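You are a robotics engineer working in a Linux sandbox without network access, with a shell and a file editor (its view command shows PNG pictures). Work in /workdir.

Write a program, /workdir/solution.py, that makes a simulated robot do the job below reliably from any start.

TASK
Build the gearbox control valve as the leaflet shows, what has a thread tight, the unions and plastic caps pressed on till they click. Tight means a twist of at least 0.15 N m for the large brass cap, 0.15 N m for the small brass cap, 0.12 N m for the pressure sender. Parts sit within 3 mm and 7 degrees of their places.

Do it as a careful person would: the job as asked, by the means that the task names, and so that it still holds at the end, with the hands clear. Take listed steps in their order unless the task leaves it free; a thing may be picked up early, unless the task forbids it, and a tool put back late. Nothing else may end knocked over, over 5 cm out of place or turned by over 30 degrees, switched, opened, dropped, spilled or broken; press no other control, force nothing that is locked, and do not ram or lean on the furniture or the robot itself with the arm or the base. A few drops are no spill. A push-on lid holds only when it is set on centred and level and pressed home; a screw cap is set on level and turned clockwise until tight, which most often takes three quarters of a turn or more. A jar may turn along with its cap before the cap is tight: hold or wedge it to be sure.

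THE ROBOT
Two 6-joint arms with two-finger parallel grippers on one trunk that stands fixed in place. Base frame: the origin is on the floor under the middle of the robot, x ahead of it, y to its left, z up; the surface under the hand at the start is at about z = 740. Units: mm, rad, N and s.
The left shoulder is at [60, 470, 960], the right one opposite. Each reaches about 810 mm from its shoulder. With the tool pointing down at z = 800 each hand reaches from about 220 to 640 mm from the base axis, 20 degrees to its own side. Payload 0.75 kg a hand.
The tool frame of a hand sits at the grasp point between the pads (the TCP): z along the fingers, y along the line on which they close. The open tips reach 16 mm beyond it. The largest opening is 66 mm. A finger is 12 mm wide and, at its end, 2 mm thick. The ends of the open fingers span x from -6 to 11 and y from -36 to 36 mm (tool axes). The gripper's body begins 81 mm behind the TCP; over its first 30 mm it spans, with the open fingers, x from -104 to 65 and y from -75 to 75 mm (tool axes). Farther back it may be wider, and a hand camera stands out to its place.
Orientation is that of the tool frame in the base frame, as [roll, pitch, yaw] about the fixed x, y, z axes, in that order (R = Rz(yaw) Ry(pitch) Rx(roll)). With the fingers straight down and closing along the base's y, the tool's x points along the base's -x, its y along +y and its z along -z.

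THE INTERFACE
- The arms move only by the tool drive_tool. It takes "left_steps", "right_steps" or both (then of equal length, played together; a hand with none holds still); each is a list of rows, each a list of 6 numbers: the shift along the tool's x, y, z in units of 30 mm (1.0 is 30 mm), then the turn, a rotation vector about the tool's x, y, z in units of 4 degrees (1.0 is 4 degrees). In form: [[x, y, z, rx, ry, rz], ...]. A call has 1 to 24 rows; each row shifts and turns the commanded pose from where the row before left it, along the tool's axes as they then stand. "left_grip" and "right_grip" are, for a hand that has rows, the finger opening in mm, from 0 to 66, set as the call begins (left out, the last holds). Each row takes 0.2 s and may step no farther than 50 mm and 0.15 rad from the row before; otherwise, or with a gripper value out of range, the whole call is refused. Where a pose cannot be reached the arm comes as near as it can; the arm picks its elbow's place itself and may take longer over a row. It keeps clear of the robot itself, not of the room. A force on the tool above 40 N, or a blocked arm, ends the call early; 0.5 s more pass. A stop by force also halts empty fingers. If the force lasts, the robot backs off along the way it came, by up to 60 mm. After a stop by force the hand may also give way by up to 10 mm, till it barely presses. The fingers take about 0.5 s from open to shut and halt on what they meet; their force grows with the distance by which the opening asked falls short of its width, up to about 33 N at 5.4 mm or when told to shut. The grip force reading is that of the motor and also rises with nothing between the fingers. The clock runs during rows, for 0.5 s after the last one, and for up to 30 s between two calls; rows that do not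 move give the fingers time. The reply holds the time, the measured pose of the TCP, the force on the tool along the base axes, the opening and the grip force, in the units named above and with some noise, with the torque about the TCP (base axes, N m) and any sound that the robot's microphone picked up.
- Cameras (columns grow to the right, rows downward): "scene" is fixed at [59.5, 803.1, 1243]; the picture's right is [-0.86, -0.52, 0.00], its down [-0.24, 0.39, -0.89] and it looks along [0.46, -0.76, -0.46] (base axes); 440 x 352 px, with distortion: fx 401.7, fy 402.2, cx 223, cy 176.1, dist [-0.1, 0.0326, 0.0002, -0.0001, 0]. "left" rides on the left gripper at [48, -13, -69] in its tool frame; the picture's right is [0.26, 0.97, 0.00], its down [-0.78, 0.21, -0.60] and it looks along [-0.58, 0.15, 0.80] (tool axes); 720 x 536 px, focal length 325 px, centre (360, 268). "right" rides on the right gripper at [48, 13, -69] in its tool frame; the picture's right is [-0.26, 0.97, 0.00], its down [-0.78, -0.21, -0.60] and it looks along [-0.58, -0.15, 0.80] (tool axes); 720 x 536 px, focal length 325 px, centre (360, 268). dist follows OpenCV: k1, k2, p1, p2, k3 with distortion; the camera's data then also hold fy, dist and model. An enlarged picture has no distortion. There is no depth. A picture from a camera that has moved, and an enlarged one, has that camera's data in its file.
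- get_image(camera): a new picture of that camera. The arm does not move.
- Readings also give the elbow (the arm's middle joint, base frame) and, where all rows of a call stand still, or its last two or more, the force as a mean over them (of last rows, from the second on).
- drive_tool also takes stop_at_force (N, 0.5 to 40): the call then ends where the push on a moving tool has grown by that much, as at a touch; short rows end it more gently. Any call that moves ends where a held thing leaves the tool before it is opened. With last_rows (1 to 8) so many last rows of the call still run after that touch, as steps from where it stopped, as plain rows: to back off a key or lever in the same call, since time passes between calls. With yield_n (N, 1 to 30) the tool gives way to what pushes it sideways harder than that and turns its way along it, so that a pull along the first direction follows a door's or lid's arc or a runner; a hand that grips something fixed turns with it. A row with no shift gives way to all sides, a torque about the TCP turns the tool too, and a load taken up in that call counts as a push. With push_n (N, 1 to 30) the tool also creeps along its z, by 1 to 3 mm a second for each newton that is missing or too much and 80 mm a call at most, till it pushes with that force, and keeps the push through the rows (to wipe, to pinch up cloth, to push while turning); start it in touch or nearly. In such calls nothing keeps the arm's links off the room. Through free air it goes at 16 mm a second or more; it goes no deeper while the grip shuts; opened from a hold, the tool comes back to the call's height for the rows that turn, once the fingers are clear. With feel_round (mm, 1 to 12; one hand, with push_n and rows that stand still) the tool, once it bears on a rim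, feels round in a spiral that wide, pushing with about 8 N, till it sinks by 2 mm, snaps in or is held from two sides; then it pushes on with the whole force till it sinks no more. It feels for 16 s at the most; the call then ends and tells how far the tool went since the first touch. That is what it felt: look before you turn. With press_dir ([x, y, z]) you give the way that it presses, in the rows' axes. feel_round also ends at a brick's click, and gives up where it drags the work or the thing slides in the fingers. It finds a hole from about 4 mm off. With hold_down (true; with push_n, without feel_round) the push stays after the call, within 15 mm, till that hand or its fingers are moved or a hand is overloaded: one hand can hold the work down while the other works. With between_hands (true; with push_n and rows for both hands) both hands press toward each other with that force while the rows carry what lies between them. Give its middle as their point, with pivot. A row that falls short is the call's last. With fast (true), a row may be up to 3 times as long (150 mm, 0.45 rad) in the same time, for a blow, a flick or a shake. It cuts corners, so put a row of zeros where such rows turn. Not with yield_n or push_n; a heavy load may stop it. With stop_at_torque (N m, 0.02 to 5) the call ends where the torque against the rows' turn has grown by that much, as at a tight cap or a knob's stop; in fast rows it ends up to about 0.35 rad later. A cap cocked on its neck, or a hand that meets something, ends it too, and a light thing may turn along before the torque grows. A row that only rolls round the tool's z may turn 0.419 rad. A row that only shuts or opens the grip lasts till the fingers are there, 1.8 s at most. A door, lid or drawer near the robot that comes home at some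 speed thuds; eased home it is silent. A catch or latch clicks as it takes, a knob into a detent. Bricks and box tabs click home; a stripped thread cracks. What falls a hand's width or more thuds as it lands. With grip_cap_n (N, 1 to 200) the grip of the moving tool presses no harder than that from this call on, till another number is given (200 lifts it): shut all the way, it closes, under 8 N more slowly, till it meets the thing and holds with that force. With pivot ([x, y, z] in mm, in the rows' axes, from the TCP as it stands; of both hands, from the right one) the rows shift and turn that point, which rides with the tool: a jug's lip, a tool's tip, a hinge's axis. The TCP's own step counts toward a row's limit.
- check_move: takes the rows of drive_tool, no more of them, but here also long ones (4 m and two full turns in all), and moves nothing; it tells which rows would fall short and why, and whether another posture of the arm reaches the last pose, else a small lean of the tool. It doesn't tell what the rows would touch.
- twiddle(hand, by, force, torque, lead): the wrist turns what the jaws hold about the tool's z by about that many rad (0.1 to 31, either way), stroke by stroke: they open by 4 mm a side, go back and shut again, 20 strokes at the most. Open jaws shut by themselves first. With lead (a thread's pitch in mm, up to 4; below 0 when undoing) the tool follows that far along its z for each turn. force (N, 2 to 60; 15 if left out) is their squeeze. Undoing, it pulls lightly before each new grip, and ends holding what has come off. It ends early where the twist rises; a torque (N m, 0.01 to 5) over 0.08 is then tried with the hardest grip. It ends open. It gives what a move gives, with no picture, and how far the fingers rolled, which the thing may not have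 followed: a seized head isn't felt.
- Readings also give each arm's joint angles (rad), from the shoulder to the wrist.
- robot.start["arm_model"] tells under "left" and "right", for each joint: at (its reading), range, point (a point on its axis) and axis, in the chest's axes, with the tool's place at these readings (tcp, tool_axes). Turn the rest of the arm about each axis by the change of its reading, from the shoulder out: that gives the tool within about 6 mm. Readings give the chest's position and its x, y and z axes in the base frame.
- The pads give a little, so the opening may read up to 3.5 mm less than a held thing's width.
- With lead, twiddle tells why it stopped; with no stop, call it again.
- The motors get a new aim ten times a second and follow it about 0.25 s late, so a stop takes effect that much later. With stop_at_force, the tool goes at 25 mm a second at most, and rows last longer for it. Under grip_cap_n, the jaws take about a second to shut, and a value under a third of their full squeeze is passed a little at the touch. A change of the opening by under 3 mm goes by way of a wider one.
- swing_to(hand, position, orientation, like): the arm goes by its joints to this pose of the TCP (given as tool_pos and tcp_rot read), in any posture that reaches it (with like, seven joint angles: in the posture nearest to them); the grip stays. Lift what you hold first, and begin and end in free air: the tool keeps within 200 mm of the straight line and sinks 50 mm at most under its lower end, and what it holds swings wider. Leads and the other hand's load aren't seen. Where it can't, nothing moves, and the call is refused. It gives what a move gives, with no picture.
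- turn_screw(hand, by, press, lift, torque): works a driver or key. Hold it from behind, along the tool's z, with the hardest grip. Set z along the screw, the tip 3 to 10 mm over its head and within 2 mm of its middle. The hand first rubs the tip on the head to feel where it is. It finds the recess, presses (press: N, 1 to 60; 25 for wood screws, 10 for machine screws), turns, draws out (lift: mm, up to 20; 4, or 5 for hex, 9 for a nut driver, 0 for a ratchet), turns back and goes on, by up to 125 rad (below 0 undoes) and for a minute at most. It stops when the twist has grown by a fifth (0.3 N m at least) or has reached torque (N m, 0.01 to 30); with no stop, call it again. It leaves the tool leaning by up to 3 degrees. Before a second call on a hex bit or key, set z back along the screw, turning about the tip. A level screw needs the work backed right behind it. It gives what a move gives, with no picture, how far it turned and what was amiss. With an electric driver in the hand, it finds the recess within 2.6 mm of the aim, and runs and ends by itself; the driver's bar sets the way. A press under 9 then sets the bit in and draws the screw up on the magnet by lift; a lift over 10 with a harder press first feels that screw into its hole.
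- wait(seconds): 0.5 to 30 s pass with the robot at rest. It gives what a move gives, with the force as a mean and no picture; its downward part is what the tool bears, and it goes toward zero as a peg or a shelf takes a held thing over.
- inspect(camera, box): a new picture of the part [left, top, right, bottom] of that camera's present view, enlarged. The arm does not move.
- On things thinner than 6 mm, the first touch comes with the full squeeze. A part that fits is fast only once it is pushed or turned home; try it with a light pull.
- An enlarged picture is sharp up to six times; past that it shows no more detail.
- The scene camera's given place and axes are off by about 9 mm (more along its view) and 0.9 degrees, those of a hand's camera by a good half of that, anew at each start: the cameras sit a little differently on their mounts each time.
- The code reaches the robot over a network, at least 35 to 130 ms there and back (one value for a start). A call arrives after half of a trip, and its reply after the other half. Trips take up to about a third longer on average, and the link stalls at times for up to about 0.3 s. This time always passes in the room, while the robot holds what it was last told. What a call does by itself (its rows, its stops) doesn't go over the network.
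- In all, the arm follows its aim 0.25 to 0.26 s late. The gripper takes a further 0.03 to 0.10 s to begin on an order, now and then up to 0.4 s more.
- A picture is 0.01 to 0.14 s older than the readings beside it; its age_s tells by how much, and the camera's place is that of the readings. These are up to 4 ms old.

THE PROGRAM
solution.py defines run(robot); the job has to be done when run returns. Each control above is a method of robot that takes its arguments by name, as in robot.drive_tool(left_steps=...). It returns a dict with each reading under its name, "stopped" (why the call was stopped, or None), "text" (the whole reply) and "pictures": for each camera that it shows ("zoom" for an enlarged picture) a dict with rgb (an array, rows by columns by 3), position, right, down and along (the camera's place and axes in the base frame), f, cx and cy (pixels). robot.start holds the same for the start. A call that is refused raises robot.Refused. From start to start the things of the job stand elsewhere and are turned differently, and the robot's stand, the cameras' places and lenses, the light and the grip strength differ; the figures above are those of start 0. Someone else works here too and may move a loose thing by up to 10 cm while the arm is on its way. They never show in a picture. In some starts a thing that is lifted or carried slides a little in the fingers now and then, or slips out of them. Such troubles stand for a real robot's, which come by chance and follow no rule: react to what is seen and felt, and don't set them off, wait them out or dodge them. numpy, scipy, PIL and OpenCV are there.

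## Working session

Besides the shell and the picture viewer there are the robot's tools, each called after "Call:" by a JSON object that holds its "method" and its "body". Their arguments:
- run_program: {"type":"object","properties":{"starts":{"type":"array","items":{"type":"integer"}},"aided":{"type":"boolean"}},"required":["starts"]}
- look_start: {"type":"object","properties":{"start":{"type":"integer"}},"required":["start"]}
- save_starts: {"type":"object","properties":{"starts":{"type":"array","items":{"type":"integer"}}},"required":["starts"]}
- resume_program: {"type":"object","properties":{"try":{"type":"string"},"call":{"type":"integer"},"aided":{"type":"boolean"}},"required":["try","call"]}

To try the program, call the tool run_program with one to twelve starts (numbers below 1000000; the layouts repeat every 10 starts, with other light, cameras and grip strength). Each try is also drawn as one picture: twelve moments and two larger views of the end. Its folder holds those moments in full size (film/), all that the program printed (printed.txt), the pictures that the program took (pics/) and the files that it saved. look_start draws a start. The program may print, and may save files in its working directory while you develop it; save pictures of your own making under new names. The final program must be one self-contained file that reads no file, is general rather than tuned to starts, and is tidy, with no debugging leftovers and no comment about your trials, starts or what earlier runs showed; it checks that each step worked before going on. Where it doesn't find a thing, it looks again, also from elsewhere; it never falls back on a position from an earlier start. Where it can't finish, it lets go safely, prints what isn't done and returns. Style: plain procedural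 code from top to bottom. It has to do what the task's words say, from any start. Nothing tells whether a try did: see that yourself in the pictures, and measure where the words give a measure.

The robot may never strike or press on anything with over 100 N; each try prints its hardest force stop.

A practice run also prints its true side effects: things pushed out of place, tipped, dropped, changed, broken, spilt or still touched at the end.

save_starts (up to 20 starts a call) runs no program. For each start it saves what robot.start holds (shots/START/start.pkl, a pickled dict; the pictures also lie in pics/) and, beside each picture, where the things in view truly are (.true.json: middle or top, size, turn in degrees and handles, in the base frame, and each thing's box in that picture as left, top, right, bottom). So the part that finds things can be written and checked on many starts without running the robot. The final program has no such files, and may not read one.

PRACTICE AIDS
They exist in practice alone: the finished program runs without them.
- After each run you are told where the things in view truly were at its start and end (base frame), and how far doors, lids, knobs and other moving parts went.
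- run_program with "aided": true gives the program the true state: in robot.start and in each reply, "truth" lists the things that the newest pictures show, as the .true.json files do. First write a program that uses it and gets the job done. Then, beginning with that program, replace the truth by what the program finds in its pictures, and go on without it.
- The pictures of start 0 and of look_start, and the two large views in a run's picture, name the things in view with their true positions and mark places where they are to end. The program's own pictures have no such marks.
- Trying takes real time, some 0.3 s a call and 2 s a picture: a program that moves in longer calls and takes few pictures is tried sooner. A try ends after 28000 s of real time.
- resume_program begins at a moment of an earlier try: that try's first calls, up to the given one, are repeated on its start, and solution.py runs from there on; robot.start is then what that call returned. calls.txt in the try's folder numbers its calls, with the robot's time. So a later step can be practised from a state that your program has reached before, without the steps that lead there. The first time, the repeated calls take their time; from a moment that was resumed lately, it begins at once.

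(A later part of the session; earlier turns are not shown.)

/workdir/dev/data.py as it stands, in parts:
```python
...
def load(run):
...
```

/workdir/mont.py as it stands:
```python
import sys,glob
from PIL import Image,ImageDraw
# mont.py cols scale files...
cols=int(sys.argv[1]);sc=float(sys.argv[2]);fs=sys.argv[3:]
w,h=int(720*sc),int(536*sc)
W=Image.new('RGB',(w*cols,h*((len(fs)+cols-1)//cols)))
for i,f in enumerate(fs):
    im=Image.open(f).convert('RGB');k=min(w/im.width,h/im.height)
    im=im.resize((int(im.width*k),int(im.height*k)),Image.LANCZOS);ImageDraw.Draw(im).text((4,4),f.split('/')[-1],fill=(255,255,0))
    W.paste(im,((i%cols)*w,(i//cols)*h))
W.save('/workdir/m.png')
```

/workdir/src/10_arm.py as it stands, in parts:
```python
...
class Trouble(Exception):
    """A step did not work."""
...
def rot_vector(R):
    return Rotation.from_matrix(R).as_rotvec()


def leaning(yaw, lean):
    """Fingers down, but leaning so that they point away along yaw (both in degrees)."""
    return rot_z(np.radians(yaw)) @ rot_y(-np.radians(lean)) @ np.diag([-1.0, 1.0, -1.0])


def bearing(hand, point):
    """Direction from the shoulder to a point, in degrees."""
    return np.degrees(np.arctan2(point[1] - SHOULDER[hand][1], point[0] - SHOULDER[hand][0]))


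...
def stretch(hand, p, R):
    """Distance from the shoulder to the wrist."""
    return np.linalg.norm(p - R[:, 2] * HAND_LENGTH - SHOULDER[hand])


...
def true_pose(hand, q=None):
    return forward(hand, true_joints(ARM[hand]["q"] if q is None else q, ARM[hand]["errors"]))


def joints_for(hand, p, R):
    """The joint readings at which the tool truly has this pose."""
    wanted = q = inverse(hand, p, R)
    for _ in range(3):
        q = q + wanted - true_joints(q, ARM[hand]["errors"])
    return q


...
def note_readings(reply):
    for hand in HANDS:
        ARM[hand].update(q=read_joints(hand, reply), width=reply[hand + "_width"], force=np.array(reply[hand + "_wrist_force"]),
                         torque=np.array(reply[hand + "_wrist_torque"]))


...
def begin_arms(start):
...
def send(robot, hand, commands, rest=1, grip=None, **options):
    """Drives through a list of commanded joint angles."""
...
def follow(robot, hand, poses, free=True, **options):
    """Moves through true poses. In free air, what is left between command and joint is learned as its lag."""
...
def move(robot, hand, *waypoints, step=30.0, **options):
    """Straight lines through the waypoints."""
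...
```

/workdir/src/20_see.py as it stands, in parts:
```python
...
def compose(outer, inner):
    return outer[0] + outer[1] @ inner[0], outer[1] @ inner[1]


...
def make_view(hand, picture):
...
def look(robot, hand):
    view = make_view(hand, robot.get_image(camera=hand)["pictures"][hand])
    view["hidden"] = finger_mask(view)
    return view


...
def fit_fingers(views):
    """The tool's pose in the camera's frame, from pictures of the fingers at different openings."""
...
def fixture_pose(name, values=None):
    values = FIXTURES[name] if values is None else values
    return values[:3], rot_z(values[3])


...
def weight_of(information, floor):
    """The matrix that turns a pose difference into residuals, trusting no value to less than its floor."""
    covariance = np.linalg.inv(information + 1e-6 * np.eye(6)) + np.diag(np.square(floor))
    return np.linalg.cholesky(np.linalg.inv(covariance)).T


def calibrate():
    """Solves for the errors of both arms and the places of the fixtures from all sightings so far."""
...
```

```bash
cd /workdir && ls runs/007_start0/pics | grep png | head -60; python3 mont.py 5 0.5 runs/007_start0/pics/*_zoom.png; cat dev/e4.py
```

```text
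000_left.png
000_right.png
000_scene.png
003_left.png
006_left.png
008_left.png
010_left.png
013_left.png
018_right.png
020_right.png
022_right.png
025_right.png
027_right.png
033_left.png
034_zoom.png
040_left.png
041_zoom.png
047_left.png
048_zoom.png
054_left.png
055_zoom.png
060_left.png
061_zoom.png
067_left.png
068_zoom.png
074_left.png
075_zoom.png
081_right.png
082_zoom.png
088_right.png
089_zoom.png
095_right.png
096_zoom.png
102_right.png
103_zoom.png
109_right.png
110_zoom.png
115_right.png
116_zoom.png
122_right.png
123_zoom.png
129_left.png
130_zoom.png
def radial(h,p): return np.degrees(np.arctan2(p[1]-SHOULDER[h][1],p[0]-SHOULDER[h][0]))
def wd(h,p,R): return np.linalg.norm(p-R[:,2]*HAND-SHOULDER[h])
def main(robot):
    for h,s in(('left',1),('right',-1)):
        go(robot,h,[330,s*260,850],ori(-s*25,0),tail=2)
        for g in(66,46,30,16,0):
            go(robot,h,CMD[h][0],grip=g,tail=4);robot.get_image(camera=h)
        go(robot,h,[330,s*260,900],grip=66)
    if thing(robot.start,'valve block')['centre'][0]!=495:return
    for t in robot.start['truth']:
        n=t['name']
        if n=='valve block':continue
        h='left' if t['centre'][1]>100 else 'right';s=1 if h=='left' else -1
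        tgt=np.array(t['centre']);R=ori(radial(h,tgt),35)
        p=tgt-R[:,2]*45+[0,0,22]
        go(robot,h,CMD[h][0]+[0,0,30]);go(robot,h,p+[0,0,30],R);go(robot,h,p,R,tail=2)
        c=robot.get_image(camera=h)['pictures'][h];d=tgt-c['position']
        u=360+325*(d@c['right'])/(d@c['along']);v=268+325*(d@c['down'])/(d@c['along'])
        robot.inspect(camera=h,box=[int(u-90),int(v-67),int(u+90),int(v+67)])
        go(robot,h,p+[0,0,40])
```

View /workdir/m.png

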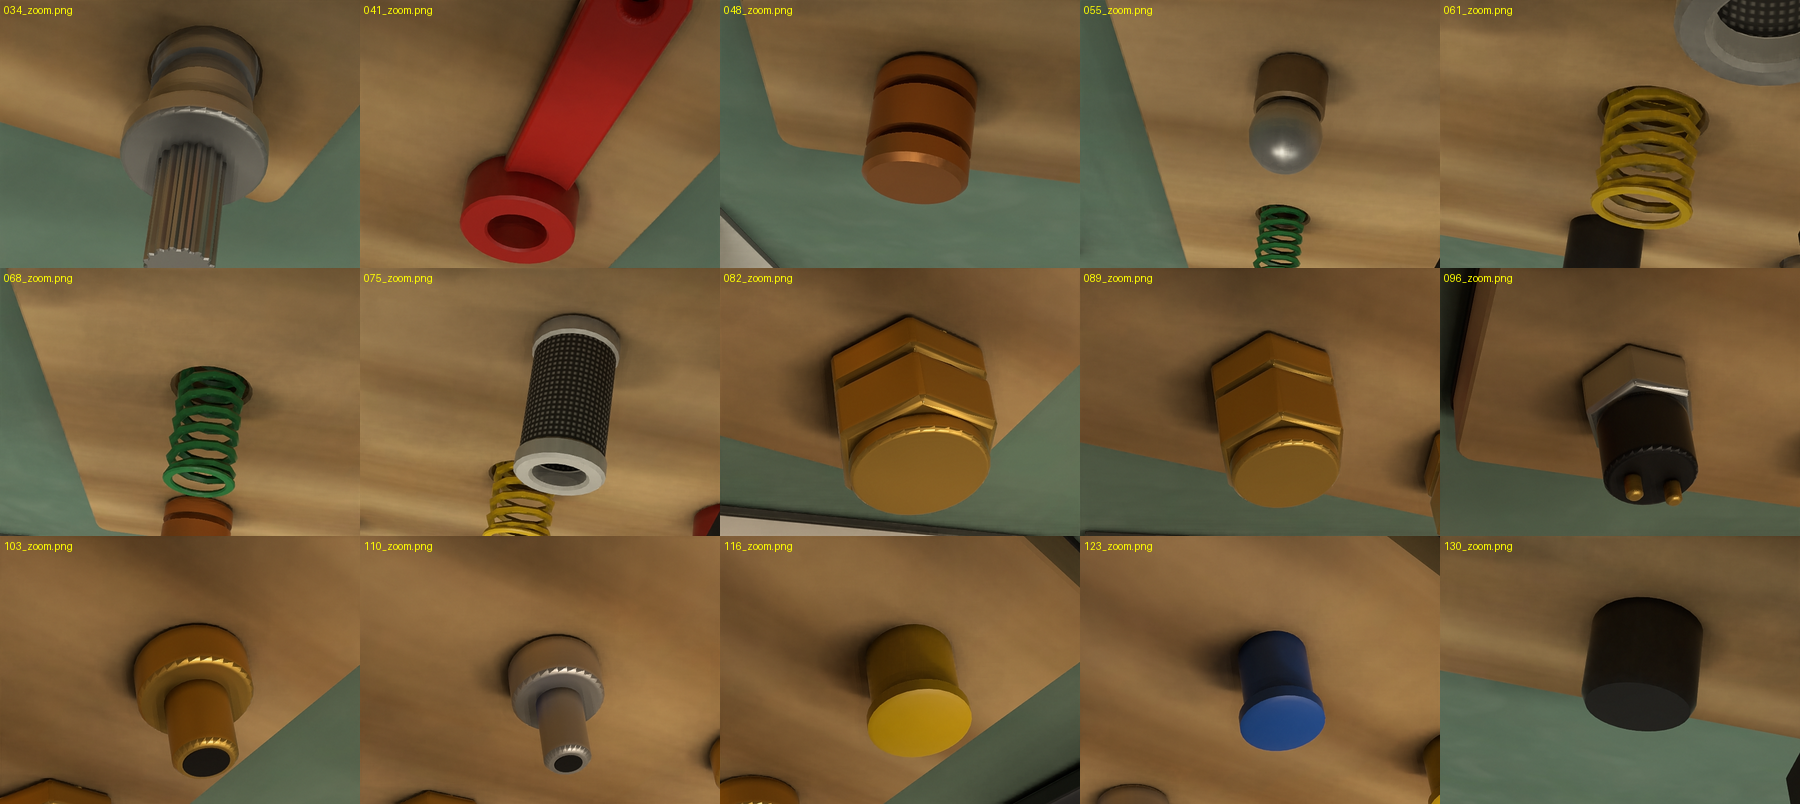

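```bash
cd /workdir && cat dev/e3.py; python3 - <<'E'
import pickle,json,glob,numpy as np
for s in range(10):
    d=pickle.load(open(f'shots/{s}/start.pkl','rb'))
    print(s,d['left_tool_pos'],d['left_tcp_rot'],d['right_tool_pos'],d['right_tcp_rot'])
print([ (j['range']) for j in d['arm_model']['left']['joints']] if 'joints' in d['arm_model']['left'] else {k:v for k,v in d['arm_model']['left'].items() if k=='range'})
t=json.load(open(glob.glob('shots/0/pics/*scene*.true.json')[0]))
t=t if isinstance(t,list) else t.get('things',t)
print([x['name'] for x in t]); print(t[0])
E
```

```text
def radial(h,p): return np.degrees(np.arctan2(p[1]-SHOULDER[h][1],p[0]-SHOULDER[h][0]))
def wd(h,p,R): return np.linalg.norm(p-R[:,2]*HAND-SHOULDER[h])
def main(robot):
    rng=np.random.default_rng(1)
    h='left'
    c=np.array(thing(robot.start,'valve block')['centre'])
    go(robot,'right',[300,-200,1000])
    n=0
    while n<22:
        tgt=np.array([c[0],c[1],795])+rng.uniform(-1,1,3)*[25,70,0]
        tilt=rng.uniform(0,38);yaw=radial(h,tgt)+rng.uniform(-25,40)
        R=ori(yaw,tilt);d=rng.uniform(50,130)
        look=R@np.array([-0.35,0.1,0.93]);p=tgt-look*(d+70)-R@np.array([48,-13,-69])
        if wd(h,p,R)>590 or p[2]<850:continue
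        go(robot,h,p,R,tail=2);robot.get_image(camera=h);n+=1
    c=np.array(thing(robot.start,'yellow spring')['centre'])
    n=0
    while n<8:
        tgt=np.array([c[0],c[1],765])+rng.uniform(-1,1,3)*[40,40,0]
        tilt=rng.uniform(0,35);yaw=radial(h,tgt)+rng.uniform(-25,25)
        R=ori(yaw,tilt);d=rng.uniform(80,170)
        look=R@np.array([-0.35,0.1,0.93]);p=tgt-look*(d+70)-R@np.array([48,-13,-69])
        if wd(h,p,R)>590 or p[2]<850:continue
        go(robot,h,p,R,tail=2);robot.get_image(camera=h);n+=1
    go(robot,h,[330,330,950],ori(0))
    h='right'
    c=np.array(thing(robot.start,'steel outlet union')['centre'])
    n=0
    while n<12:
        tgt=np.array([c[0],c[1],765])+rng.uniform(-1,1,3)*[40,40,0]
        tilt=rng.uniform(0,35);yaw=radial(h,tgt)+rng.uniform(-35,25)
        R=ori(yaw,tilt);d=rng.uniform(70,170)
        look=R@np.array([-0.35,-0.1,0.93]);p=tgt-look*(d+70)-R@np.array([48,13,-69])
        if wd(h,p,R)>590 or p[2]<840:continue
        go(robot,h,p,R,tail=2);robot.get_image(camera=h);n+=1
0 [389.9, 273.4, 1031.7] [3.136, -0.01, 3.141] [288.1, -31.6, 1059.6] [-3.129, -0.005, -3.14]
1 [345.2, 235.7, 1093.6] [3.136, -0.009, 3.14] [348.0, -64.0, 971.4] [-3.131, -0.009, -3.138]
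2 [357.8, 217.0, 1062.3] [3.133, -0.005, 3.14] [351.5, -36.7, 971.0] [-3.129, -0.007, -3.14]
3 [357.1, 298.1, 1026.2] [3.137, -0.007, 3.14] [284.1, -58.5, 1050.7] [-3.129, -0.007, -3.14]
4 [366.1, 327.1, 1036.8] [3.136, -0.007, 3.14] [342.4, -89.6, 971.8] [-3.131, -0.007, -3.14]
5 [361.6, 309.9, 1010.9] [3.139, -0.009, 3.141] [351.3, -41.2, 970.5] [-3.129, -0.009, -3.14]
6 [340.0, 243.8, 1090.7] [3.135, -0.008, 3.14] [350.9, -48.0, 1017.9] [-3.129, -0.009, -3.14]
7 [294.5, 747.1, 1018.1] [-3.114, -0.024, 3.141] [283.0, -63.5, 1060.9] [-3.129, -0.005, -3.14]
8 [400.0, 301.3, 1058.6] [3.137, -0.009, -3.142] [287.6, -37.6, 1049.5] [-3.131, -0.005, -3.14]
9 [413.8, 321.8, 1075.4] [3.137, -0.009, -3.141] [284.0, -57.7, 1053.6] [-3.131, -0.005, -3.14]
{'range': [[-3.05433, 3.05433], [-1.81514, 1.22173], [0.0, 0.0], [0.03491, 3.10669], [-3.05433, 3.05433], [-1.8326, 2.19911], [-3.05433, 3.05433]]}
['valve block', 'selector spool', 'red selector lever', 'bronze piston', 'steel ball', 'yellow spring', 'green spring', 'oil strainer', 'large brass cap', 'small brass cap', 'pressure sender', 'brass inlet union', 'steel outlet union', 'yellow dust cap', 'blue dust cap', 'black lever cap']
{'name': 'valve block', 'centre': [495.0, 118.0, 774.0], 'size': [220.0, 110.0, 69.0], 'yaw': -105.0, 'tilt': 0, 'foot_top_z': [740.0, 809.0], 'box': [159, 164, 257, 229]}
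```

View /workdir/start0/pics/000_scene.png

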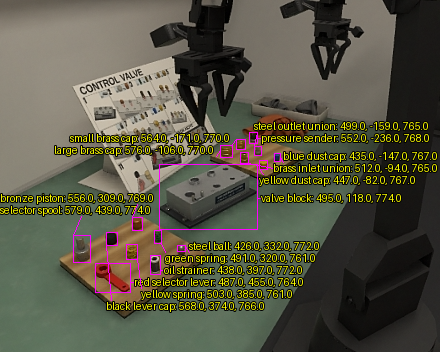

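```bash
cd /workdir && cat > src/30_survey.py <<'E'


# ---------------------------------------------------------------- survey and calibration

CLEAR_Z = 870.0
PARK = {"left": (np.array([330.0, 300.0, 900.0]), leaning(-25, 0)), "right": (np.array([330.0, -300.0, 900.0]), leaning(25, 0))}
SEARCH_POSES = {  # TCP, yaw, lean
    ("left", "block"): [((400, 170, 980), -15, 27), ((420, 120, 940), -25, 25), ((380, 200, 930), -25, 20), ((440, 160, 960), -5, 25)],
    ("left", "left board"): [((380, 330, 1000), -5, 22), ((420, 380, 960), -10, 10), ((400, 300, 940), 15, 15)],
    ("right", "right board"): [((380, -200, 1000), 10, 22), ((420, -240, 960), 25, 15), ((400, -160, 940), 5, 20)],
    ("right", "block"): [((380, -60, 960), 40, 30), ((410, -40, 920), 35, 32), ((360, -20, 930), 30, 30)]}
CALIBRATION_VIEWS = {  # fixture, yaw off the arm's bearing, lean, distance of the camera
    "left": [("block", 35, 30, 190), ("block", -20, 15, 190), ("block", 10, 35, 150), ("block", 30, 10, 160), ("block", -10, 30, 170),
             ("left board", -25, 25, 210), ("left board", 25, 5, 220), ("left board", 0, 35, 200)],
    "right": [("block", -25, 35, 210), ("block", 10, 35, 230), ("right board", -30, 30, 210), ("right board", 25, 10, 210),
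              ("right board", -10, 5, 230), ("right board", 15, 35, 190)]}


def viewing_pose(hand, target, yaw, lean, distance):
    """A pose within reach that shows the target above the fingertips."""
    ray = np.array([-0.33, 0.09 if hand == "left" else -0.09, 0.94])
    while True:
        R = leaning(bearing(hand, target) + yaw, lean)
        p = target - R @ (ARM[hand]["mount"][0] + ray * distance)
        p[2] = max(p[2], CLEAR_Z - 20)
        if stretch(hand, p, R) < FULL_REACH - 10:
            return p, R
        lean, distance = (lean + 2, distance) if lean < 38 else (lean, distance + 10)


def find_fingers(robot, hand):
    for shift in ((0, 0, -50), (-30, 30, -30), (0, -60, -40)):
        views = []
        for opening in (30, 66):
            move(robot, hand, (PARK[hand][0] + shift, PARK[hand][1]), grip=opening, rest=4)
            views.append(make_view(hand, robot.get_image(camera=hand)["pictures"][hand]))
        pose, share, _, information = fit_fingers(views)
        if share > 0.8:
            ARM[hand]["fingers"] = pose, weight_of(information, [0.1, 0.05, 0.1, 0.004, 0.002, 0.002])
            ARM[hand]["table colour"] = np.median(views[0]["rgb"][10:120].reshape(-1, 3), 0)
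            return
    raise Trouble(f"the {hand} camera does not show its fingers")


def find_fixture(robot, hand, name):
    for p, yaw, lean in SEARCH_POSES[hand, name]:
        move(robot, hand, (p, leaning(yaw, lean)), step=45, rest=2)
        if sight_fixture(look(robot, hand), name, loose=True):
            calibrate()
            return
    raise Trouble(f"the {hand} camera does not find the {name}")


def survey(robot):
    for hand in ("right", "left"):
        find_fingers(robot, hand)
    calibrate()
    for hand in HANDS:
        find_fixture(robot, hand, hand + " board")
        find_fixture(robot, hand, "block")
        found = 0
        for name, yaw, lean, distance in CALIBRATION_VIEWS[hand]:
            move(robot, hand, viewing_pose(hand, FIXTURES[name][:3], yaw, lean, distance), step=45, rest=2)
            view = look(robot, hand)
            if sight_fixture(view, name) or sight_fixture(view, name, loose=True):
                found += 1
                calibrate()
        if found < 3:
            raise Trouble(f"the {hand} arm could not be calibrated")
        move(robot, hand, PARK[hand], step=45)
E
cat > dev/devlib.py <<'E'


# ---- development only
import pickle, time as _time, os
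np.set_printoptions(precision=2, suppress=True, linewidth=200)
_LOG = open("dev.txt", "w")
def say(*a):
    print(*a, file=_LOG, flush=True)
KNOWN = ('time', 'tool_pos', 'tcp_rot', 'wrist_force', 'mean force', 'wrist_torque', '_width', 'grasp_force', 'joint angles', '_elbow', 'chest', 'allow a turn')
class Log:
    def __init__(s, robot):
        s.r = robot; s.log = [('start', {}, s.strip(robot.start))]; s.start = robot.start; s.Refused = robot.Refused; s.last = robot.start; s.truth = {}; s.n = 0
        s.tr(robot.start)
    def tr(s, r):
        for t in r.get('truth', []): s.truth[t['name']] = t
    def strip(s, r):
        d = dict(r); d['pictures'] = {k: {a: b for a, b in v.items() if a != 'rgb'} for k, v in r.get('pictures', {}).items()}; return d
    def __getattr__(s, n):
        def f(**k):
            r = getattr(s.r, n)(**k); s.n += 1
            d = s.strip(r); d['_arm'] = {h: {a: np.copy(ARM[h][a]) for a in ('errors', 'command', 'lag')} for h in ARM}
            s.log.append((n, k, d)); s.tr(r)
            if 'left_tool_pos' in r:
                s.last = r
                x = [l for l in r['text'].split('\n') if l.strip() and not any(k in l for k in KNOWN)]
                if x: say('   call', s.n, n, x)
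            return r
        return f
    def save(s): pickle.dump(s.log, open('log.pkl', 'wb'))
STATE = ('ARM', 'FIXTURES', 'SIGHTINGS', 'FILLED', 'PLACES', 'DONE')
def checkpoint(robot, name):
    say('CHECKPOINT', name, 'call', robot.n, 'time', robot.last['time'])
    pickle.dump({k: globals()[k] for k in STATE if k in globals()}, open(f'ck_{name}.pkl', 'wb'))
def restore(path):
    for k, v in pickle.load(open(path, 'rb')).items():
        g = globals()[k]; g.clear(); (g.extend if isinstance(g, list) else g.update)(v)
def run(robot):
    robot = Log(robot)
    try: main(robot)
    finally: robot.save()
E
cat > build.sh <<'E'
#!/bin/bash
# build.sh [experiment]
cd /workdir
if [ -z "$1" ]; then cat src/*.py > solution.py; else cat src/[1-8]*.py dev/devlib.py dev/$1.py > solution.py; fi
python3 -m py_compile solution.py && wc -l solution.py
E
chmod +x build.sh
cat > dev/e5.py <<'E'
_sf = sight_fixture
def sight_fixture(view, name, loose=False):
    t=_time.process_time(); ok = _sf(view, name, loose); say(view['hand'], name, loose, ok, round(_time.process_time()-t,1)); return ok
def main(robot):
    begin_arms(robot.start)
    survey(robot)
    checkpoint(robot, 'survey')
    for h in HANDS: say(h, np.degrees(ARM[h]['errors'][:15]), ARM[h]['errors'][15:])
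    for n, t in (('block', 'valve block'), ('left board', 'yellow spring'), ('right board', 'steel outlet union')):
        say(n, FIXTURES[n][:3], np.degrees(FIXTURES[n][3]), robot.truth[t]['centre'], robot.truth[t]['yaw'])
    h = 'left'
    for port in ('large', 'sender'):
        p = compose(fixture_pose('block'), (np.array(PORTS[port][:3], float) + [0, 0, 45], np.eye(3)))[0]
        lean = 10
        while stretch(h, p, leaning(bearing(h, p), lean)) > 585: lean += 1
        R = leaning(bearing(h, p), lean); say(port, 'lean', lean)
        move(robot, h, (p + [0, 0, 50], R)); move(robot, h, (p, R))
        for d in ([0,0,0],[0,0,0],[0,0,0],[1,0,0],[1,0,0],[1,0,0],[1,-1,0],[1,-1,0],[1,-1,-2],[1,-1,-2],[0,0,-2],[0,0,-2],[0,0,0],[0,0,0],[0,0,0],[.3,.3,-10],[.3,.3,-10],[.3,.3,-10]):
            e = true_pose(h)
            follow(robot, h, [(p + d, R)], rest=1)
            e = true_pose(h); say(d, e[0] - p - d, np.degrees(rot_vector(e[1] @ R.T)), 'dq', (ARM[h]['q'] - joints_for(h, p + d, R)) * 1000, 'lag', (ARM[h]['q'] - ARM[h]['command']) * 1000, ARM[h]['heading'].astype(int))
        move(robot, h, (p + [0, 0, 50], R))
E
./build.sh e5
```

```text
689 solution.py
```

Call:
{"method": "run_program", "body": {"starts": [0,7,2], "aided": true}}

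```text
start 0: the program ran to its end; ended at 159 s after 88 calls; force stops 0; side effects: none; picture: runs/008_start0/film.png
truly, at the start (base frame, mm): valve block middle [495.0, 118.0, 774.0], turned -105.0 degrees; selector spool middle [579.0, 439.0, 774.0], turned -100.0 degrees; red selector lever middle [487.0, 455.0, 764.0], turned -100.0 degrees; bronze piston middle [556.0, 309.0, 769.0], turned -100.0 degrees; steel ball middle [426.0, 332.0, 772.0], turned -100.0 degrees; yellow spring middle [503.0, 385.0, 761.0], turned -100.0 degrees; green spring middle [491.0, 320.0, 761.0], turned -100.0 degrees; oil strainer middle [438.0, 397.0, 772.0], turned -100.0 degrees; large brass cap middle [576.0, -106.0, 770.0], turned -101.0 degrees; small brass cap middle [564.0, -171.0, 770.0], turned -101.0 degrees; pressure sender middle [552.0, -236.0, 768.0], turned -101.0 degrees; brass inlet union middle [512.0, -94.0, 765.0], turned -101.0 degrees; steel outlet union middle [499.0, -159.0, 765.0], turned -101.0 degrees; yellow dust cap middle [447.0, -82.0, 767.0], turned -101.0 degrees; blue dust cap middle [435.0, -147.0, 767.0], turned -101.0 degrees; black lever cap middle [568.0, 374.0, 766.0], turned -100.0 degrees
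truly, at the end (base frame, mm): valve block middle [495.0, 118.0, 774.0], turned -105.0 degrees; selector spool middle [579.0, 439.0, 774.0], turned -100.0 degrees; red selector lever middle [487.0, 455.0, 764.0], turned -100.0 degrees; bronze piston middle [556.0, 309.0, 769.0], turned -100.0 degrees; steel ball middle [426.0, 332.0, 772.0], turned -100.0 degrees; yellow spring middle [503.0, 385.0, 761.0], turned -100.0 degrees; green spring middle [491.0, 320.0, 761.0], turned -100.0 degrees; oil strainer middle [438.0, 397.0, 772.0], turned -100.0 degrees; large brass cap middle [576.0, -106.0, 770.0], turned -101.0 degrees; small brass cap middle [564.0, -171.0, 770.0], turned -101.0 degrees; pressure sender middle [552.0, -236.0, 768.0], turned -101.0 degrees; brass inlet union middle [512.0, -94.0, 765.0], turned -101.0 degrees; steel outlet union middle [499.0, -159.0, 765.0], turned -101.0 degrees; yellow dust cap middle [447.0, -82.0, 767.0], turned -101.0 degrees; blue dust cap middle [435.0, -147.0, 767.0], turned -101.0 degrees; black lever cap middle [568.0, 374.0, 766.0], turned -100.0 degrees

start 7: the program ran to its end; ended at 153 s after 88 calls; force stops 0; side effects: none; picture: runs/008_start7/film.png
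truly, at the start (base frame, mm): valve block middle [546.0, 47.0, 774.0], turned -98.0 degrees; selector spool middle [618.0, 385.0, 774.0], turned -84.0 degrees; red selector lever middle [525.0, 375.0, 764.0], turned -84.0 degrees; bronze piston middle [632.0, 254.0, 769.0], turned -84.0 degrees; yellow spring middle [559.0, 312.0, 761.0], turned -84.0 degrees; green spring middle [566.0, 247.0, 761.0], turned -84.0 degrees; oil strainer middle [494.0, 305.0, 772.0], turned -84.0 degrees; large brass cap middle [608.0, -150.0, 770.0], turned -98.0 degrees; small brass cap middle [599.0, -215.0, 770.0], turned -98.0 degrees; pressure sender middle [590.0, -281.0, 768.0], turned -98.0 degrees; brass inlet union middle [543.0, -141.0, 765.0], turned -98.0 degrees; steel outlet union middle [534.0, -206.0, 765.0], turned -98.0 degrees; yellow dust cap middle [478.0, -132.0, 767.0], turned -98.0 degrees; blue dust cap middle [469.0, -198.0, 767.0], turned -98.0 degrees; black lever cap middle [625.0, 319.0, 766.0], turned -84.0 degrees; folded blue t-shirt middle [394.0, 811.0, 769.0], turned -89.0 degrees
truly, at the end (base frame, mm): valve block middle [546.0, 47.0, 774.0], turned -98.0 degrees; selector spool middle [618.0, 385.0, 774.0], turned -84.0 degrees; red selector lever middle [525.0, 375.0, 764.0], turned -84.0 degrees; bronze piston middle [632.0, 254.0, 769.0], turned -84.0 degrees; steel ball middle [501.0, 240.0, 772.0], turned -84.0 degrees; yellow spring middle [559.0, 312.0, 761.0], turned -84.0 degrees; green spring middle [566.0, 247.0, 761.0], turned -84.0 degrees; oil strainer middle [494.0, 305.0, 772.0], turned -84.0 degrees; large brass cap middle [608.0, -150.0, 770.0], turned -98.0 degrees; small brass cap middle [599.0, -215.0, 770.0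], turned -98.0 degrees; pressure sender middle [590.0, -281.0, 768.0], turned -98.0 degrees; brass inlet union middle [543.0, -141.0, 765.0], turned -98.0 degrees; steel outlet union middle [534.0, -206.0, 765.0], turned -98.0 degrees; yellow dust cap middle [478.0, -132.0, 767.0], turned -98.0 degrees; blue dust cap middle [469.0, -198.0, 767.0], turned -98.0 degrees; black lever cap middle [625.0, 319.0, 766.0], turned -84.0 degrees

start 2: the program ran to its end; ended at 156 s after 88 calls; force stops 0; side effects: none; picture: runs/008_start2/film.png
truly, at the start (base frame, mm): valve block middle [520.0, 111.0, 774.0], turned -125.0 degrees; selector spool middle [602.0, 443.0, 774.0], turned -84.0 degrees; red selector lever middle [508.0, 434.0, 764.0], turned -84.0 degrees; bronze piston middle [615.0, 312.0, 769.0], turned -84.0 degrees; steel ball middle [483.0, 299.0, 772.0], turned -84.0 degrees; yellow spring middle [542.0, 371.0, 761.0], turned -84.0 degrees; green spring middle [549.0, 305.0, 761.0], turned -84.0 degrees; oil strainer middle [477.0, 364.0, 772.0], turned -84.0 degrees; large brass cap middle [564.0, -90.0, 770.0], turned -90.0 degrees; small brass cap middle [564.0, -156.0, 770.0], turned -90.0 degrees; pressure sender middle [564.0, -222.0, 768.0], turned -90.0 degrees; brass inlet union middle [498.0, -90.0, 765.0], turned -90.0 degrees; steel outlet union middle [498.0, -156.0, 765.0], turned -90.0 degrees; yellow dust cap middle [432.0, -90.0, 767.0], turned -90.0 degrees; blue dust cap middle [432.0, -156.0, 767.0], turned -90.0 degrees; black lever cap middle [608.0, 377.0, 766.0], turned -84.0 degrees
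truly, at the end (base frame, mm): valve block middle [520.0, 111.0, 774.0], turned -125.0 degrees; selector spool middle [602.0, 443.0, 774.0], turned -84.0 degrees; red selector lever middle [508.0, 434.0, 764.0], turned -84.0 degrees; bronze piston middle [615.0, 312.0, 769.0], turned -84.0 degrees; steel ball middle [483.0, 299.0, 772.0], turned -84.0 degrees; yellow spring middle [542.0, 371.0, 761.0], turned -84.0 degrees; green spring middle [549.0, 305.0, 761.0], turned -84.0 degrees; oil strainer middle [477.0, 364.0, 772.0], turned -84.0 degrees; large brass cap middle [564.0, -90.0, 770.0], turned -90.0 degrees; small brass cap middle [564.0, -156.0, 770.0], turned -90.0 degrees; pressure sender middle [564.0, -222.0, 768.0], turned -90.0 degrees; brass inlet union middle [498.0, -90.0, 765.0], turned -90.0 degrees; steel outlet union middle [498.0, -156.0, 765.0], turned -90.0 degrees; yellow dust cap middle [432.0, -90.0, 767.0], turned -90.0 degrees; blue dust cap middle [432.0, -156.0, 767.0], turned -90.0 degrees; black lever cap middle [608.0, 377.0, 766.0], turned -84.0 degrees
```

```bash
cd /workdir && cat runs/008_start0/dev.txt; for s in 7 2; do grep -v '^\[' runs/008_start$s/dev.txt; done
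```

```text
left left board True True 1.1
left block True True 1.9
left block False True 0.1
left block False True 0.1
left block False True 0.1
left block False True 0.1
left block False True 0.1
left left board False True 0.0
left left board False True 0.0
left left board False True 0.0
right right board True True 1.1
right block True True 1.8
right block False True 0.0
right block False True 0.0
right right board False True 0.0
right right board False True 0.0
right right board False True 0.0
right right board False True 0.0
CHECKPOINT survey call 46 time 111.2
left [-0.23 -0.18  0.38  2.08 -0.82  1.2   0.    0.04  0.12  0.5   0.37 -0.    0.38 -0.67 -0.38] [ 2.64  1.01 -3.47]
right [ 0.49 -0.06 -0.13  0.3  -1.83 -1.11  0.    0.04  0.09  0.43  0.15  0.    0.33  0.36 -0.41] [ 9.36 -1.96 -5.68]
block [494.75 122.86 790.57] -105.05427042857065 [495.0, 118.0, 774.0] -105.0
left board [499.89 390.08 756.26] -100.02067672585073 [503.0, 385.0, 761.0] -100.0
right board [ 500.32 -154.91  756.8 ] -100.05893086919583 [499.0, -159.0, 765.0] -101.0
large lean 10
[0, 0, 0] [24.25 30.02  5.01] [ 7.17 -6.51  7.98] dq [   1.39    2.7    -8.98  218.17    5.81 -211.35] lag [ 4.21 21.94  4.14  0.47  1.78  2.64] [-1 -1 -1  1  1 -1]
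[0, 0, 0] [ 0.86  0.29 -1.21] [ 0.18 -0.25 -0.11] dq [-0.39  2.38  0.03  5.52 -4.18 -0.28] lag [ 3.54 23.78 -0.77  7.09 -5.17 -2.58] [-1 -1  1 -1 -1  1]
[0, 0, 0] [-0.45 -0.59 -1.08] [-0.09  0.14 -0.15] dq [-0.22  2.05 -0.17 -3.55 -0.83  3.54] lag [-0.3  25.35 -0.95  2.44 -0.21  1.02] [ 1 -1  1 -1  1  1]
[1, 0, 0] [4.12 6.3  0.13] [ 1.69 -1.22  1.62] dq [ -1.15  -0.91   1.85  46.99  -0.47 -45.18] lag [ -1.4  -10.25   7.79   3.83  -0.52  -0.26] [ 1  1 -1  1  1 -1]
[1, 0, 0] [ 1.38  0.07 -0.33] [ 0.04 -0.01  0.29] dq [ 1.01  4.79 -7.89  1.61  3.39 -4.67] lag [-0.16 -5.28 -0.48  4.76  2.97 -4.36] [ 1  1 -1 -1  1  1]
[1, 0, 0] [-0.34 -0.83 -0.02] [ 0.1   0.16 -0.1 ] dq [-1.47  3.17 -6.32 -0.24  6.53  0.39] lag [ 2.15 28.11 -7.23  4.21  2.2  -3.04] [-1 -1  1 -1 -1  1]
[1, -1, 0] [ 0.53  1.03 -1.71] [ 0.3  -0.18  0.33] dq [-0.46  1.94  2.37  8.12 -3.82 -9.03] lag [ 1.98 29.41 -3.6   2.55 -2.93 -0.26] [-1 -1  1  1 -1 -1]
[1, -1, 0] [-0.09  0.25 -1.3 ] [ 0.06 -0.03 -0.05] dq [-0.1   0.98  2.71  1.21 -3.47  0.38] lag [-0.46 30.    3.81  5.46 -1.18 -2.73] [ 1 -1 -1 -1  1  1]
[1, -1, -2] [-0.63 -0.46  0.78] [-0.09  0.11  0.16] dq [-0.69 -1.55  0.08 -1.98  2.1  -2.9 ] lag [-1.14 -7.78  3.35  3.24 -0.06 -1.36] [ 1  1 -1 -1 -1 -1]
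[1, -1, -2] [-0.43 -0.48  0.7 ] [-0.12  0.06  0.17] dq [-0.54 -1.4   0.19 -1.9   0.91 -2.85] lag [-1.53 -8.87  3.53 -0.97  0.43 -5.66] [ 1  1 -1  1 -1  1]
[0, 0, -2] [ 0.6  -0.02 -0.07] [ 0.24  0.01 -0.16] dq [-0.42  3.84 -7.3   3.25  6.07  1.41] lag [ -1.84  33.65 -11.37   2.66   6.32  -3.68] [ 1 -1  1  1 -1  1]
[0, 0, -2] [-0.65  0.33 -2.96] [0.09 0.16 0.01] dq [-0.11  3.48  3.53 -0.29 -3.72 -0.24] lag [-1.87 36.36 -6.38  3.35  1.38 -1.01] [ 1 -1  1 -1 -1 -1]
[0, 0, 0] [-0.26  0.32 -0.99] [0.19 0.17 0.  ] dq [-0.15  2.79 -2.24  1.15  3.74 -0.53] lag [-2.   38.45  1.25  3.16  3.25 -4.49] [ 1 -1 -1  1  1  1]
[0, 0, 0] [-0.6   0.6  -0.01] [0.02 0.05 0.03] dq [ 0.29 -2.49  4.61 -0.14 -1.2  -0.21] lag [-1.67 35.41 -2.48  3.27  0.93 -4.6 ] [ 1 -1  1 -1 -1  1]
[0, 0, 0] [-0.75  0.62 -1.19] [ 0.15  0.19 -0.18] dq [ 0.25  0.89  2.04 -0.42  1.37  3.53] lag [ 2.33 -7.7   3.73  2.88  3.87 -1.03] [-1  1 -1 -1  1  1]
[0.3, 0.3, -10] [ 0.68 -0.83  1.68] [-0.24 -0.3   0.05] dq [-0.47 -3.02  0.57 -0.09 -4.26 -1.32] lag [ -2.44 -10.9   -2.83   2.84  -3.09  -2.28] [ 1  1  1  1 -1 -1]
[0.3, 0.3, -10] [-0.02  0.23 -1.74] [0.04 0.1  0.09] dq [ 0.42  3.14  0.02 -0.33 -1.28 -1.1 ] lag [-1.93 -7.16  3.35  2.53  2.32 -2.83] [ 1  1 -1  1  1  1]
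[0.3, 0.3, -10] [ 0.39 -0.05 -1.2 ] [-0.01 -0.02 -0.13] dq [ 0.46  2.74 -0.89 -0.45 -2.16  2.92] lag [ 2.73 38.65  2.45  2.14  0.42  0.31] [-1 -1 -1  1  1  1]
sender lean 10
[0, 0, 0] [1.17 1.   0.47] [ 0.12 -0.1   0.17] dq [ 1.55  0.52 -2.65  3.18  2.3  -1.92] lag [ -0.46  36.89 -10.43   6.47   7.49  -2.66] [ 1 -1  1 -1 -1  1]
[0, 0, 0] [0.79 0.81 0.17] [ 0.03 -0.03  0.2 ] dq [ 1.53 -0.14 -0.31  1.07  0.48 -2.25] lag [  4.09  36.64 -10.22   6.91   7.51  -4.53] [-1 -1  1 -1 -1  1]
[0, 0, 0] [-0.19 -0.25 -1.1 ] [-0.   -0.1   0.06] dq [-1.   -0.11  4.08  1.63 -5.29 -2.37] lag [ 2.79 36.56 -6.08  8.32  2.12 -6.45] [-1 -1  1 -1 -1  1]
[1, 0, 0] [-0.57 -0.35  0.34] [ 0.01  0.1  -0.05] dq [-0.69  0.32 -1.92 -1.21  3.04  0.35] lag [-1.46 -5.76  4.28  6.79 -0.05 -5.63] [ 1  1 -1 -1  1  1]
[1, 0, 0] [ 0.27 -0.05  0.28] [ 0.    0.   -0.01] dq [ 0.29  1.2  -3.29 -0.13  2.17  0.53] lag [ -1.04  37.87 -10.18   4.59   5.35  -0.22] [ 1 -1  1  1 -1 -1]
[1, 0, 0] [0.19 0.03 0.37] [ 0.07 -0.06  0.04] dq [-0.32  0.42 -2.08  1.85  1.73 -1.26] lag [  2.67  38.05 -11.6    6.47   6.65  -1.58] [-1 -1  1  1 -1 -1]
[1, -1, 0] [ 0.59 -0.51  0.21] [-0.03  0.07  0.03] dq [  0.45   5.09 -10.73  -1.22   6.17   0.08] lag [ 3.18 -0.73 -6.06  5.81  5.52 -1.25] [-1  1 -1 -1  1 -1]
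[1, -1, 0] [ 0.34  0.05 -2.12] [0.12 0.06 0.12] dq [ 0.08  5.9  -4.6   1.2   0.93 -2.17] lag [  3.17  43.86 -15.79   7.29   7.23  -3.43] [-1 -1  1  1 -1 -1]
[1, -1, -2] [-0.01 -0.08  0.12] [ 0.15  0.02 -0.06] dq [-0.58  2.57 -5.69  1.54  5.24  0.15] lag [  2.57  45.26 -20.56   7.59  12.28  -5.55] [-1 -1  1 -1 -1  1]
[1, -1, -2] [-0.74  1.32 -2.55] [ 0.04  0.2  -0.26] dq [ 1.7  -2.45 13.08 -3.28 -7.55  6.96] lag [ 0.61 42.3  -6.34  4.    3.68  1.38] [ 1 -1  1 -1 -1  1]
[0, 0, -2] [-0.43  0.21 -1.63] [ 0.18  0.26 -0.17] dq [ 0.25  5.04 -4.93 -1.61  5.34  3.62] lag [  2.94  47.82 -13.89   5.44  10.53   0.62] [-1 -1  1  1 -1 -1]
[0, 0, -2] [-0.01 -0.42  0.  ] [-0.05  0.05 -0.18] dq [ 0.06  1.69 -3.32 -1.86  1.66  3.64] lag [  2.95  48.51 -16.23   3.9   11.12   3.53] [-1 -1  1  1 -1 -1]
[0, 0, 0] [-0.01  0.15  1.55] [-0.2  -0.37 -0.25] dq [ -0.27  -9.87  14.81   1.42 -11.99   3.87] lag [ 2.67 38.3  -0.75  5.69 -7.71  6.68] [-1 -1  1  1  1 -1]
[0, 0, 0] [-0.93  0.77  1.42] [0.18 0.15 0.26] dq [-0.58 -3.84  2.21  1.36  5.78 -5.34] lag [-0.31 -5.59 -1.71  6.01  0.47  0.56] [ 1  1 -1 -1  1 -1]
[0, 0, 0] [ 0.55 -0.73 -2.3 ] [ 0.01 -0.02  0.26] dq [-0.63  7.36 -6.54  1.32 -1.01 -5.54] lag [-0.82  2.54 -8.69  7.06  9.78 -5.55] [ 1  1 -1 -1 -1  1]
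[0.3, 0.3, -10] [ 1.4  -2.05  3.65] [-0.2  -0.25  0.24] dq [ -1.3    4.01 -19.63   1.61  10.08  -5.94] lag [ -2.     5.08 -23.34   8.41  20.06 -10.39] [ 1  1  1 -1 -1  1]
[0.3, 0.3, -10] [ 0.06 -0.21 -4.45] [-0.18  0.1  -0.42] dq [  1.42   5.25   5.    -5.29 -11.15   9.99] lag [ -0.32  45.53 -14.42   2.79   6.9    0.79] [ 1 -1  1 -1 -1  1]
[0.3, 0.3, -10] [-0.88  1.51 -2.48] [0.33 0.41 0.22] dq [ 0.89  3.14  1.28 -0.38  4.8  -2.95] lag [ 3.82 47.61 -6.1   5.03  4.11 -1.32] [-1 -1 -1  1  1 -1]
left left board True True 1.2
left block True True 1.8
left block False True 0.1
left block False True 0.1
left block False True 0.0
left block False True 0.0
left block False True 0.1
left left board False True 0.0
left left board False True 0.0
left left board False True 0.0
right right board True True 1.2
right block True True 1.7
right block False True 0.1
right block False True 0.1
right right board False True 0.0
right right board False True 0.0
right right board False True 0.0
right right board False True 0.0
CHECKPOINT survey call 46 time 107.5
left [ 1.16  0.22 -0.31 -3.01 -2.08  0.44 -0.    0.01  0.08  0.61 -0.1  -0.   -0.23  0.04 -0.18] [ 1.56  3.61 -1.32]
right [-1.01 -0.53  0.15  2.33 -2.38  0.16 -0.    0.04  0.13  0.62 -0.09 -0.   -0.37 -0.22  0.26] [ 2.72  2.05 -5.15]
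block [554.75  46.63 790.32] -97.847091472563 [546.0, 47.0, 774.0] -98.0
left board [565.47 312.   756.72] -83.87456255861241 [559.0, 312.0, 761.0] -84.0
right board [ 539.2  -207.8   756.83] -97.80441851990707 [534.0, -206.0, 765.0] -98.0
large lean 23
sender lean 40
left left board True True 1.1
left block True True 1.9
left block False True 0.1
left block False True 0.1
left block False True 0.1
left block False True 0.1
left block False True 0.1
left left board False True 0.0
left left board False True 0.0
left left board False True 0.0
right right board True True 1.1
right block True True 1.7
right block False True 0.1
right block False True 0.1
right right board False True 0.0
right right board False True 0.0
right right board False True 0.0
right right board False True 0.0
CHECKPOINT survey call 46 time 109.3
left [-1.63  0.27 -0.21  2.95  0.55  1.14  0.    0.03  0.06  0.38 -0.12  0.   -0.64  0.28 -0.04] [ 1.42 -0.29 -4.21]
right [ 0.63  0.19 -0.1  -1.88  1.42 -1.27 -0.    0.01  0.07  0.59  0.49 -0.   -0.28 -0.39 -0.02] [-1.89  0.01  1.49]
block [512.6  109.03 790.14] -125.50117121137279 [520.0, 111.0, 774.0] -125.0
left board [534.27 367.2  756.78] -84.74796192325336 [542.0, 371.0, 761.0] -84.0
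right board [ 490.05 -157.52  756.87] -90.26950197713066 [498.0, -156.0, 765.0] -90.0
large lean 10
sender lean 10
```

```bash
cd /workdir && cat > dev/e6.py <<'E'
def main(robot):
    restore('/workdir/runs/008_start0/ck_survey.pkl'); note_readings(robot.start)
    h = 'left'
    ARM[h]['lag'] = np.array([[2.5, 30, 10, 2.5, 5, 3.5], [-2.5, -8.5, -7, -2.5, -2, -3.5]]) / 1000
    p = np.array([560, 60, 850.]); R = leaning(bearing(h, p), 25)
    move(robot, h, (p, R), rest=3)
    q0 = ARM[h]['command'].copy(); say('q0', q0); r0 = ARM[h]['q'].copy()
    def st(d, rest=0):
        send(robot, h, [q0 + np.array(d) / 1000], rest=rest); return (ARM[h]['q'] - q0) * 1000
    for k in range(3): say('creep', st([0] * 6))
    for j, s in ((0, 1.5), (1, 6), (2, 4), (4, 2)):
        out = []
        for k in list(range(1, 9)) + list(range(7, -9, -1)) + list(range(-7, 1)):
            d = np.zeros(6); d[j] = k * s; q = st(d); out.append(np.r_[d[j], q])
        out = np.array(out); say('joint', j + 1); say(' cmd', out[:, 0]); say(' lag', np.round(out[:, 1 + j] - out[:, 0], 1)); say(' others range', np.ptp(out[:, 1:], axis=0))
    for k in range(3): say('creep', st([0] * 6))
    for d in (40, -40, 40, -40):
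        say('step', d, st([d / 4, d, -d, 0, d / 2, 0]) - [d / 4, d, -d, 0, d / 2, 0])
        for k in range(2): say('  creep', st([d / 4, d, -d, 0, d / 2, 0]) - [d / 4, d, -d, 0, d / 2, 0])
E
./build.sh e6; tail -3 runs/008_start0/calls.txt | cut -c1-200; sed -n 44,48p runs/008_start0/calls.txt | cut -c1-200
```

```text
686 solution.py
86 156.7 s drive_tool
87 157.8 s drive_tool
88 159.2 s drive_tool
44 105.0 s drive_tool
45 105.1 s get_image
46 111.2 s drive_tool
47 113.9 s drive_tool
48 115.1 s drive_tool
```

Call:
{"method": "resume_program", "body": {"try": "008_start0", "call": 46, "aided": true}}

```text
start 0: the program ran to its end; ended at 239 s after 147 calls; force stops 0; side effects: none; picture: runs/009_start0/film.png
truly, at the start (base frame, mm): valve block middle [495.0, 118.0, 774.0], turned -105.0 degrees; selector spool middle [579.0, 439.0, 774.0], turned -100.0 degrees; red selector lever middle [487.0, 455.0, 764.0], turned -100.0 degrees; bronze piston middle [556.0, 309.0, 769.0], turned -100.0 degrees; steel ball middle [426.0, 332.0, 772.0], turned -100.0 degrees; yellow spring middle [503.0, 385.0, 761.0], turned -100.0 degrees; green spring middle [491.0, 320.0, 761.0], turned -100.0 degrees; oil strainer middle [438.0, 397.0, 772.0], turned -100.0 degrees; large brass cap middle [576.0, -106.0, 770.0], turned -101.0 degrees; small brass cap middle [564.0, -171.0, 770.0], turned -101.0 degrees; pressure sender middle [552.0, -236.0, 768.0], turned -101.0 degrees; brass inlet union middle [512.0, -94.0, 765.0], turned -101.0 degrees; steel outlet union middle [499.0, -159.0, 765.0], turned -101.0 degrees; yellow dust cap middle [447.0, -82.0, 767.0], turned -101.0 degrees; blue dust cap middle [435.0, -147.0, 767.0],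 turned -101.0 degrees; black lever cap middle [568.0, 374.0, 766.0], turned -100.0 degrees
truly, at the end (base frame, mm): valve block middle [495.0, 118.0, 774.0], turned -105.0 degrees; selector spool middle [579.0, 439.0, 774.0], turned -100.0 degrees; red selector lever middle [487.0, 455.0, 764.0], turned -100.0 degrees; bronze piston middle [556.0, 309.0, 769.0], turned -100.0 degrees; steel ball middle [426.0, 332.0, 772.0], turned -100.0 degrees; yellow spring middle [503.0, 385.0, 761.0], turned -100.0 degrees; green spring middle [491.0, 320.0, 761.0], turned -100.0 degrees; oil strainer middle [438.0, 397.0, 772.0], turned -100.0 degrees; large brass cap middle [576.0, -106.0, 770.0], turned -101.0 degrees; small brass cap middle [564.0, -171.0, 770.0], turned -101.0 degrees; pressure sender middle [552.0, -236.0, 768.0], turned -101.0 degrees; brass inlet union middle [512.0, -94.0, 765.0], turned -101.0 degrees; steel outlet union middle [499.0, -159.0, 765.0], turned -101.0 degrees; yellow dust cap middle [447.0, -82.0, 767.0], turned -101.0 degrees; blue dust cap middle [435.0, -147.0, 767.0], turned -101.0 degrees; black lever cap middle [568.0, 374.0, 766.0], turned -100.0 degrees
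```

```bash
cd /workdir; cat runs/009_start0/dev.txt
```

```text
q0 [-0.69  0.9   0.89 -0.04  0.91 -0.02]
creep [ 0.03 -9.42 10.66  7.77 -1.17 -7.08]
creep [ 0.11 -9.33 10.52  7.79 -1.3  -7.06]
creep [-0.04 -8.64  8.79  7.84 -0.46 -6.86]
joint 1
 cmd [  1.5   3.    4.5   6.    7.5   9.   10.5  12.   10.5   9.    7.5   6.    4.5   3.    1.5   0.   -1.5  -3.   -4.5  -6.   -7.5  -9.  -10.5 -12.  -10.5  -9.   -7.5  -6.   -4.5  -3.   -1.5   0. ]
 lag [-1.3 -2.9 -2.5 -4.1 -4.4 -4.2 -4.1 -3.4 -1.8 -0.2  1.2  1.8  1.7  2.1  1.7  2.  -0.1  0.3 -0.   1.4  3.   2.8  3.2  3.3  1.8  0.5 -1.1 -2.8 -4.2 -3.9 -3.3 -4.3]
 others range [17.61 11.72 14.29 11.92  5.37 13.61]
joint 2
 cmd [  6.  12.  18.  24.  30.  36.  42.  48.  42.  36.  30.  24.  18.  12.   6.   0.  -6. -12. -18. -24. -30. -36. -42. -48. -42. -36. -30. -24. -18. -12.  -6.   0.]
 lag [-1.3 -1.8 -6.4  0.3 -3.7 -6.8  1.1 -3.8  1.9  8.3 14.2 20.  25.8 31.4 37.1 43.  43.1 48.  46.2 39.4 44.5 45.2 41.9 45.1 35.4 28.9 22.2 16.3 10.2  4.4 -0.9 -5.8]
 others range [ 3.18 52.16 11.32  7.3  19.93  6.84]
joint 3
 cmd [  4.   8.  12.  16.  20.  24.  28.  32.  28.  24.  20.  16.  12.   8.   4.   0.  -4.  -8. -12. -16. -20. -24. -28. -32. -28. -24. -20. -16. -12.  -8.  -4.   0.]
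 lag [-12.7  -6.2  -6.6  -6.9  -9.6 -11.2 -14.   -5.4  -0.3  -6.4  -3.7 -10.6  -7.6  -4.6  -0.5  -1.8  -2.9  -6.2  -9.8  -6.6  -5.9  -3.4  -0.8   1.2  -3.4  -5.4  -7.5 -10.4  -5.2  -5.7  -4.8  -8. ]
 others range [ 1.37  7.56 59.06 12.42 16.97 12.58]
joint 5
 cmd [  2.   4.   6.   8.  10.  12.  14.  16.  14.  12.  10.   8.   6.   4.   2.   0.  -2.  -4.  -6.  -8. -10. -12. -14. -16. -14. -12. -10.  -8.  -6.  -4.  -2.   0.]
 lag [ 0.3  2.  -0.1  5.8  3.5  2.1  0.2  7.4  9.4  9.4  8.4  9.7 12.2 15.7 18.3  1.8  4.4  7.6  9.6 15.3  5.3  7.1  9.3 11.4  9.2  7.3  5.   3.2  7.3  5.6  3.5  8.7]
 others range [ 0.99  3.98  9.25  4.82 28.45  0.91]
creep [-0.09  6.34 -6.82  6.14  8.79 -5.72]
creep [-0.11  6.62 -7.62  6.13  8.93 -5.73]
creep [-0.21  6.55 -7.74  6.11  8.89 -5.75]
step 40 [-1.88 -9.92  5.56  3.64  3.95 -3.99]
  creep [-1.75 -7.37  2.08  3.67  5.22 -3.97]
  creep [-1.77 -7.36  1.85  3.69  4.77 -3.96]
step -40 [  3.85  42.3  -14.85   2.18  13.13  -3.33]
  creep [ 2.68 38.9  -8.4   3.69  7.51 -2.1 ]
  creep [ 2.55 38.36 -7.63  3.64  6.39 -1.63]
step 40 [ -3.87 -11.36   9.02   5.71  -0.1   -3.77]
  creep [-3.15 -9.49  6.87  5.9  -0.12 -3.63]
  creep [-3.07 -9.55  6.72  5.92 -0.19 -3.61]
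step -40 [  2.71  46.09 -19.56   5.67  15.23  -3.97]
  creep [  2.47  43.84 -17.14   5.61  15.18  -4.01]
  creep [  2.28  43.15 -16.62   5.56  15.16  -4.05]
```

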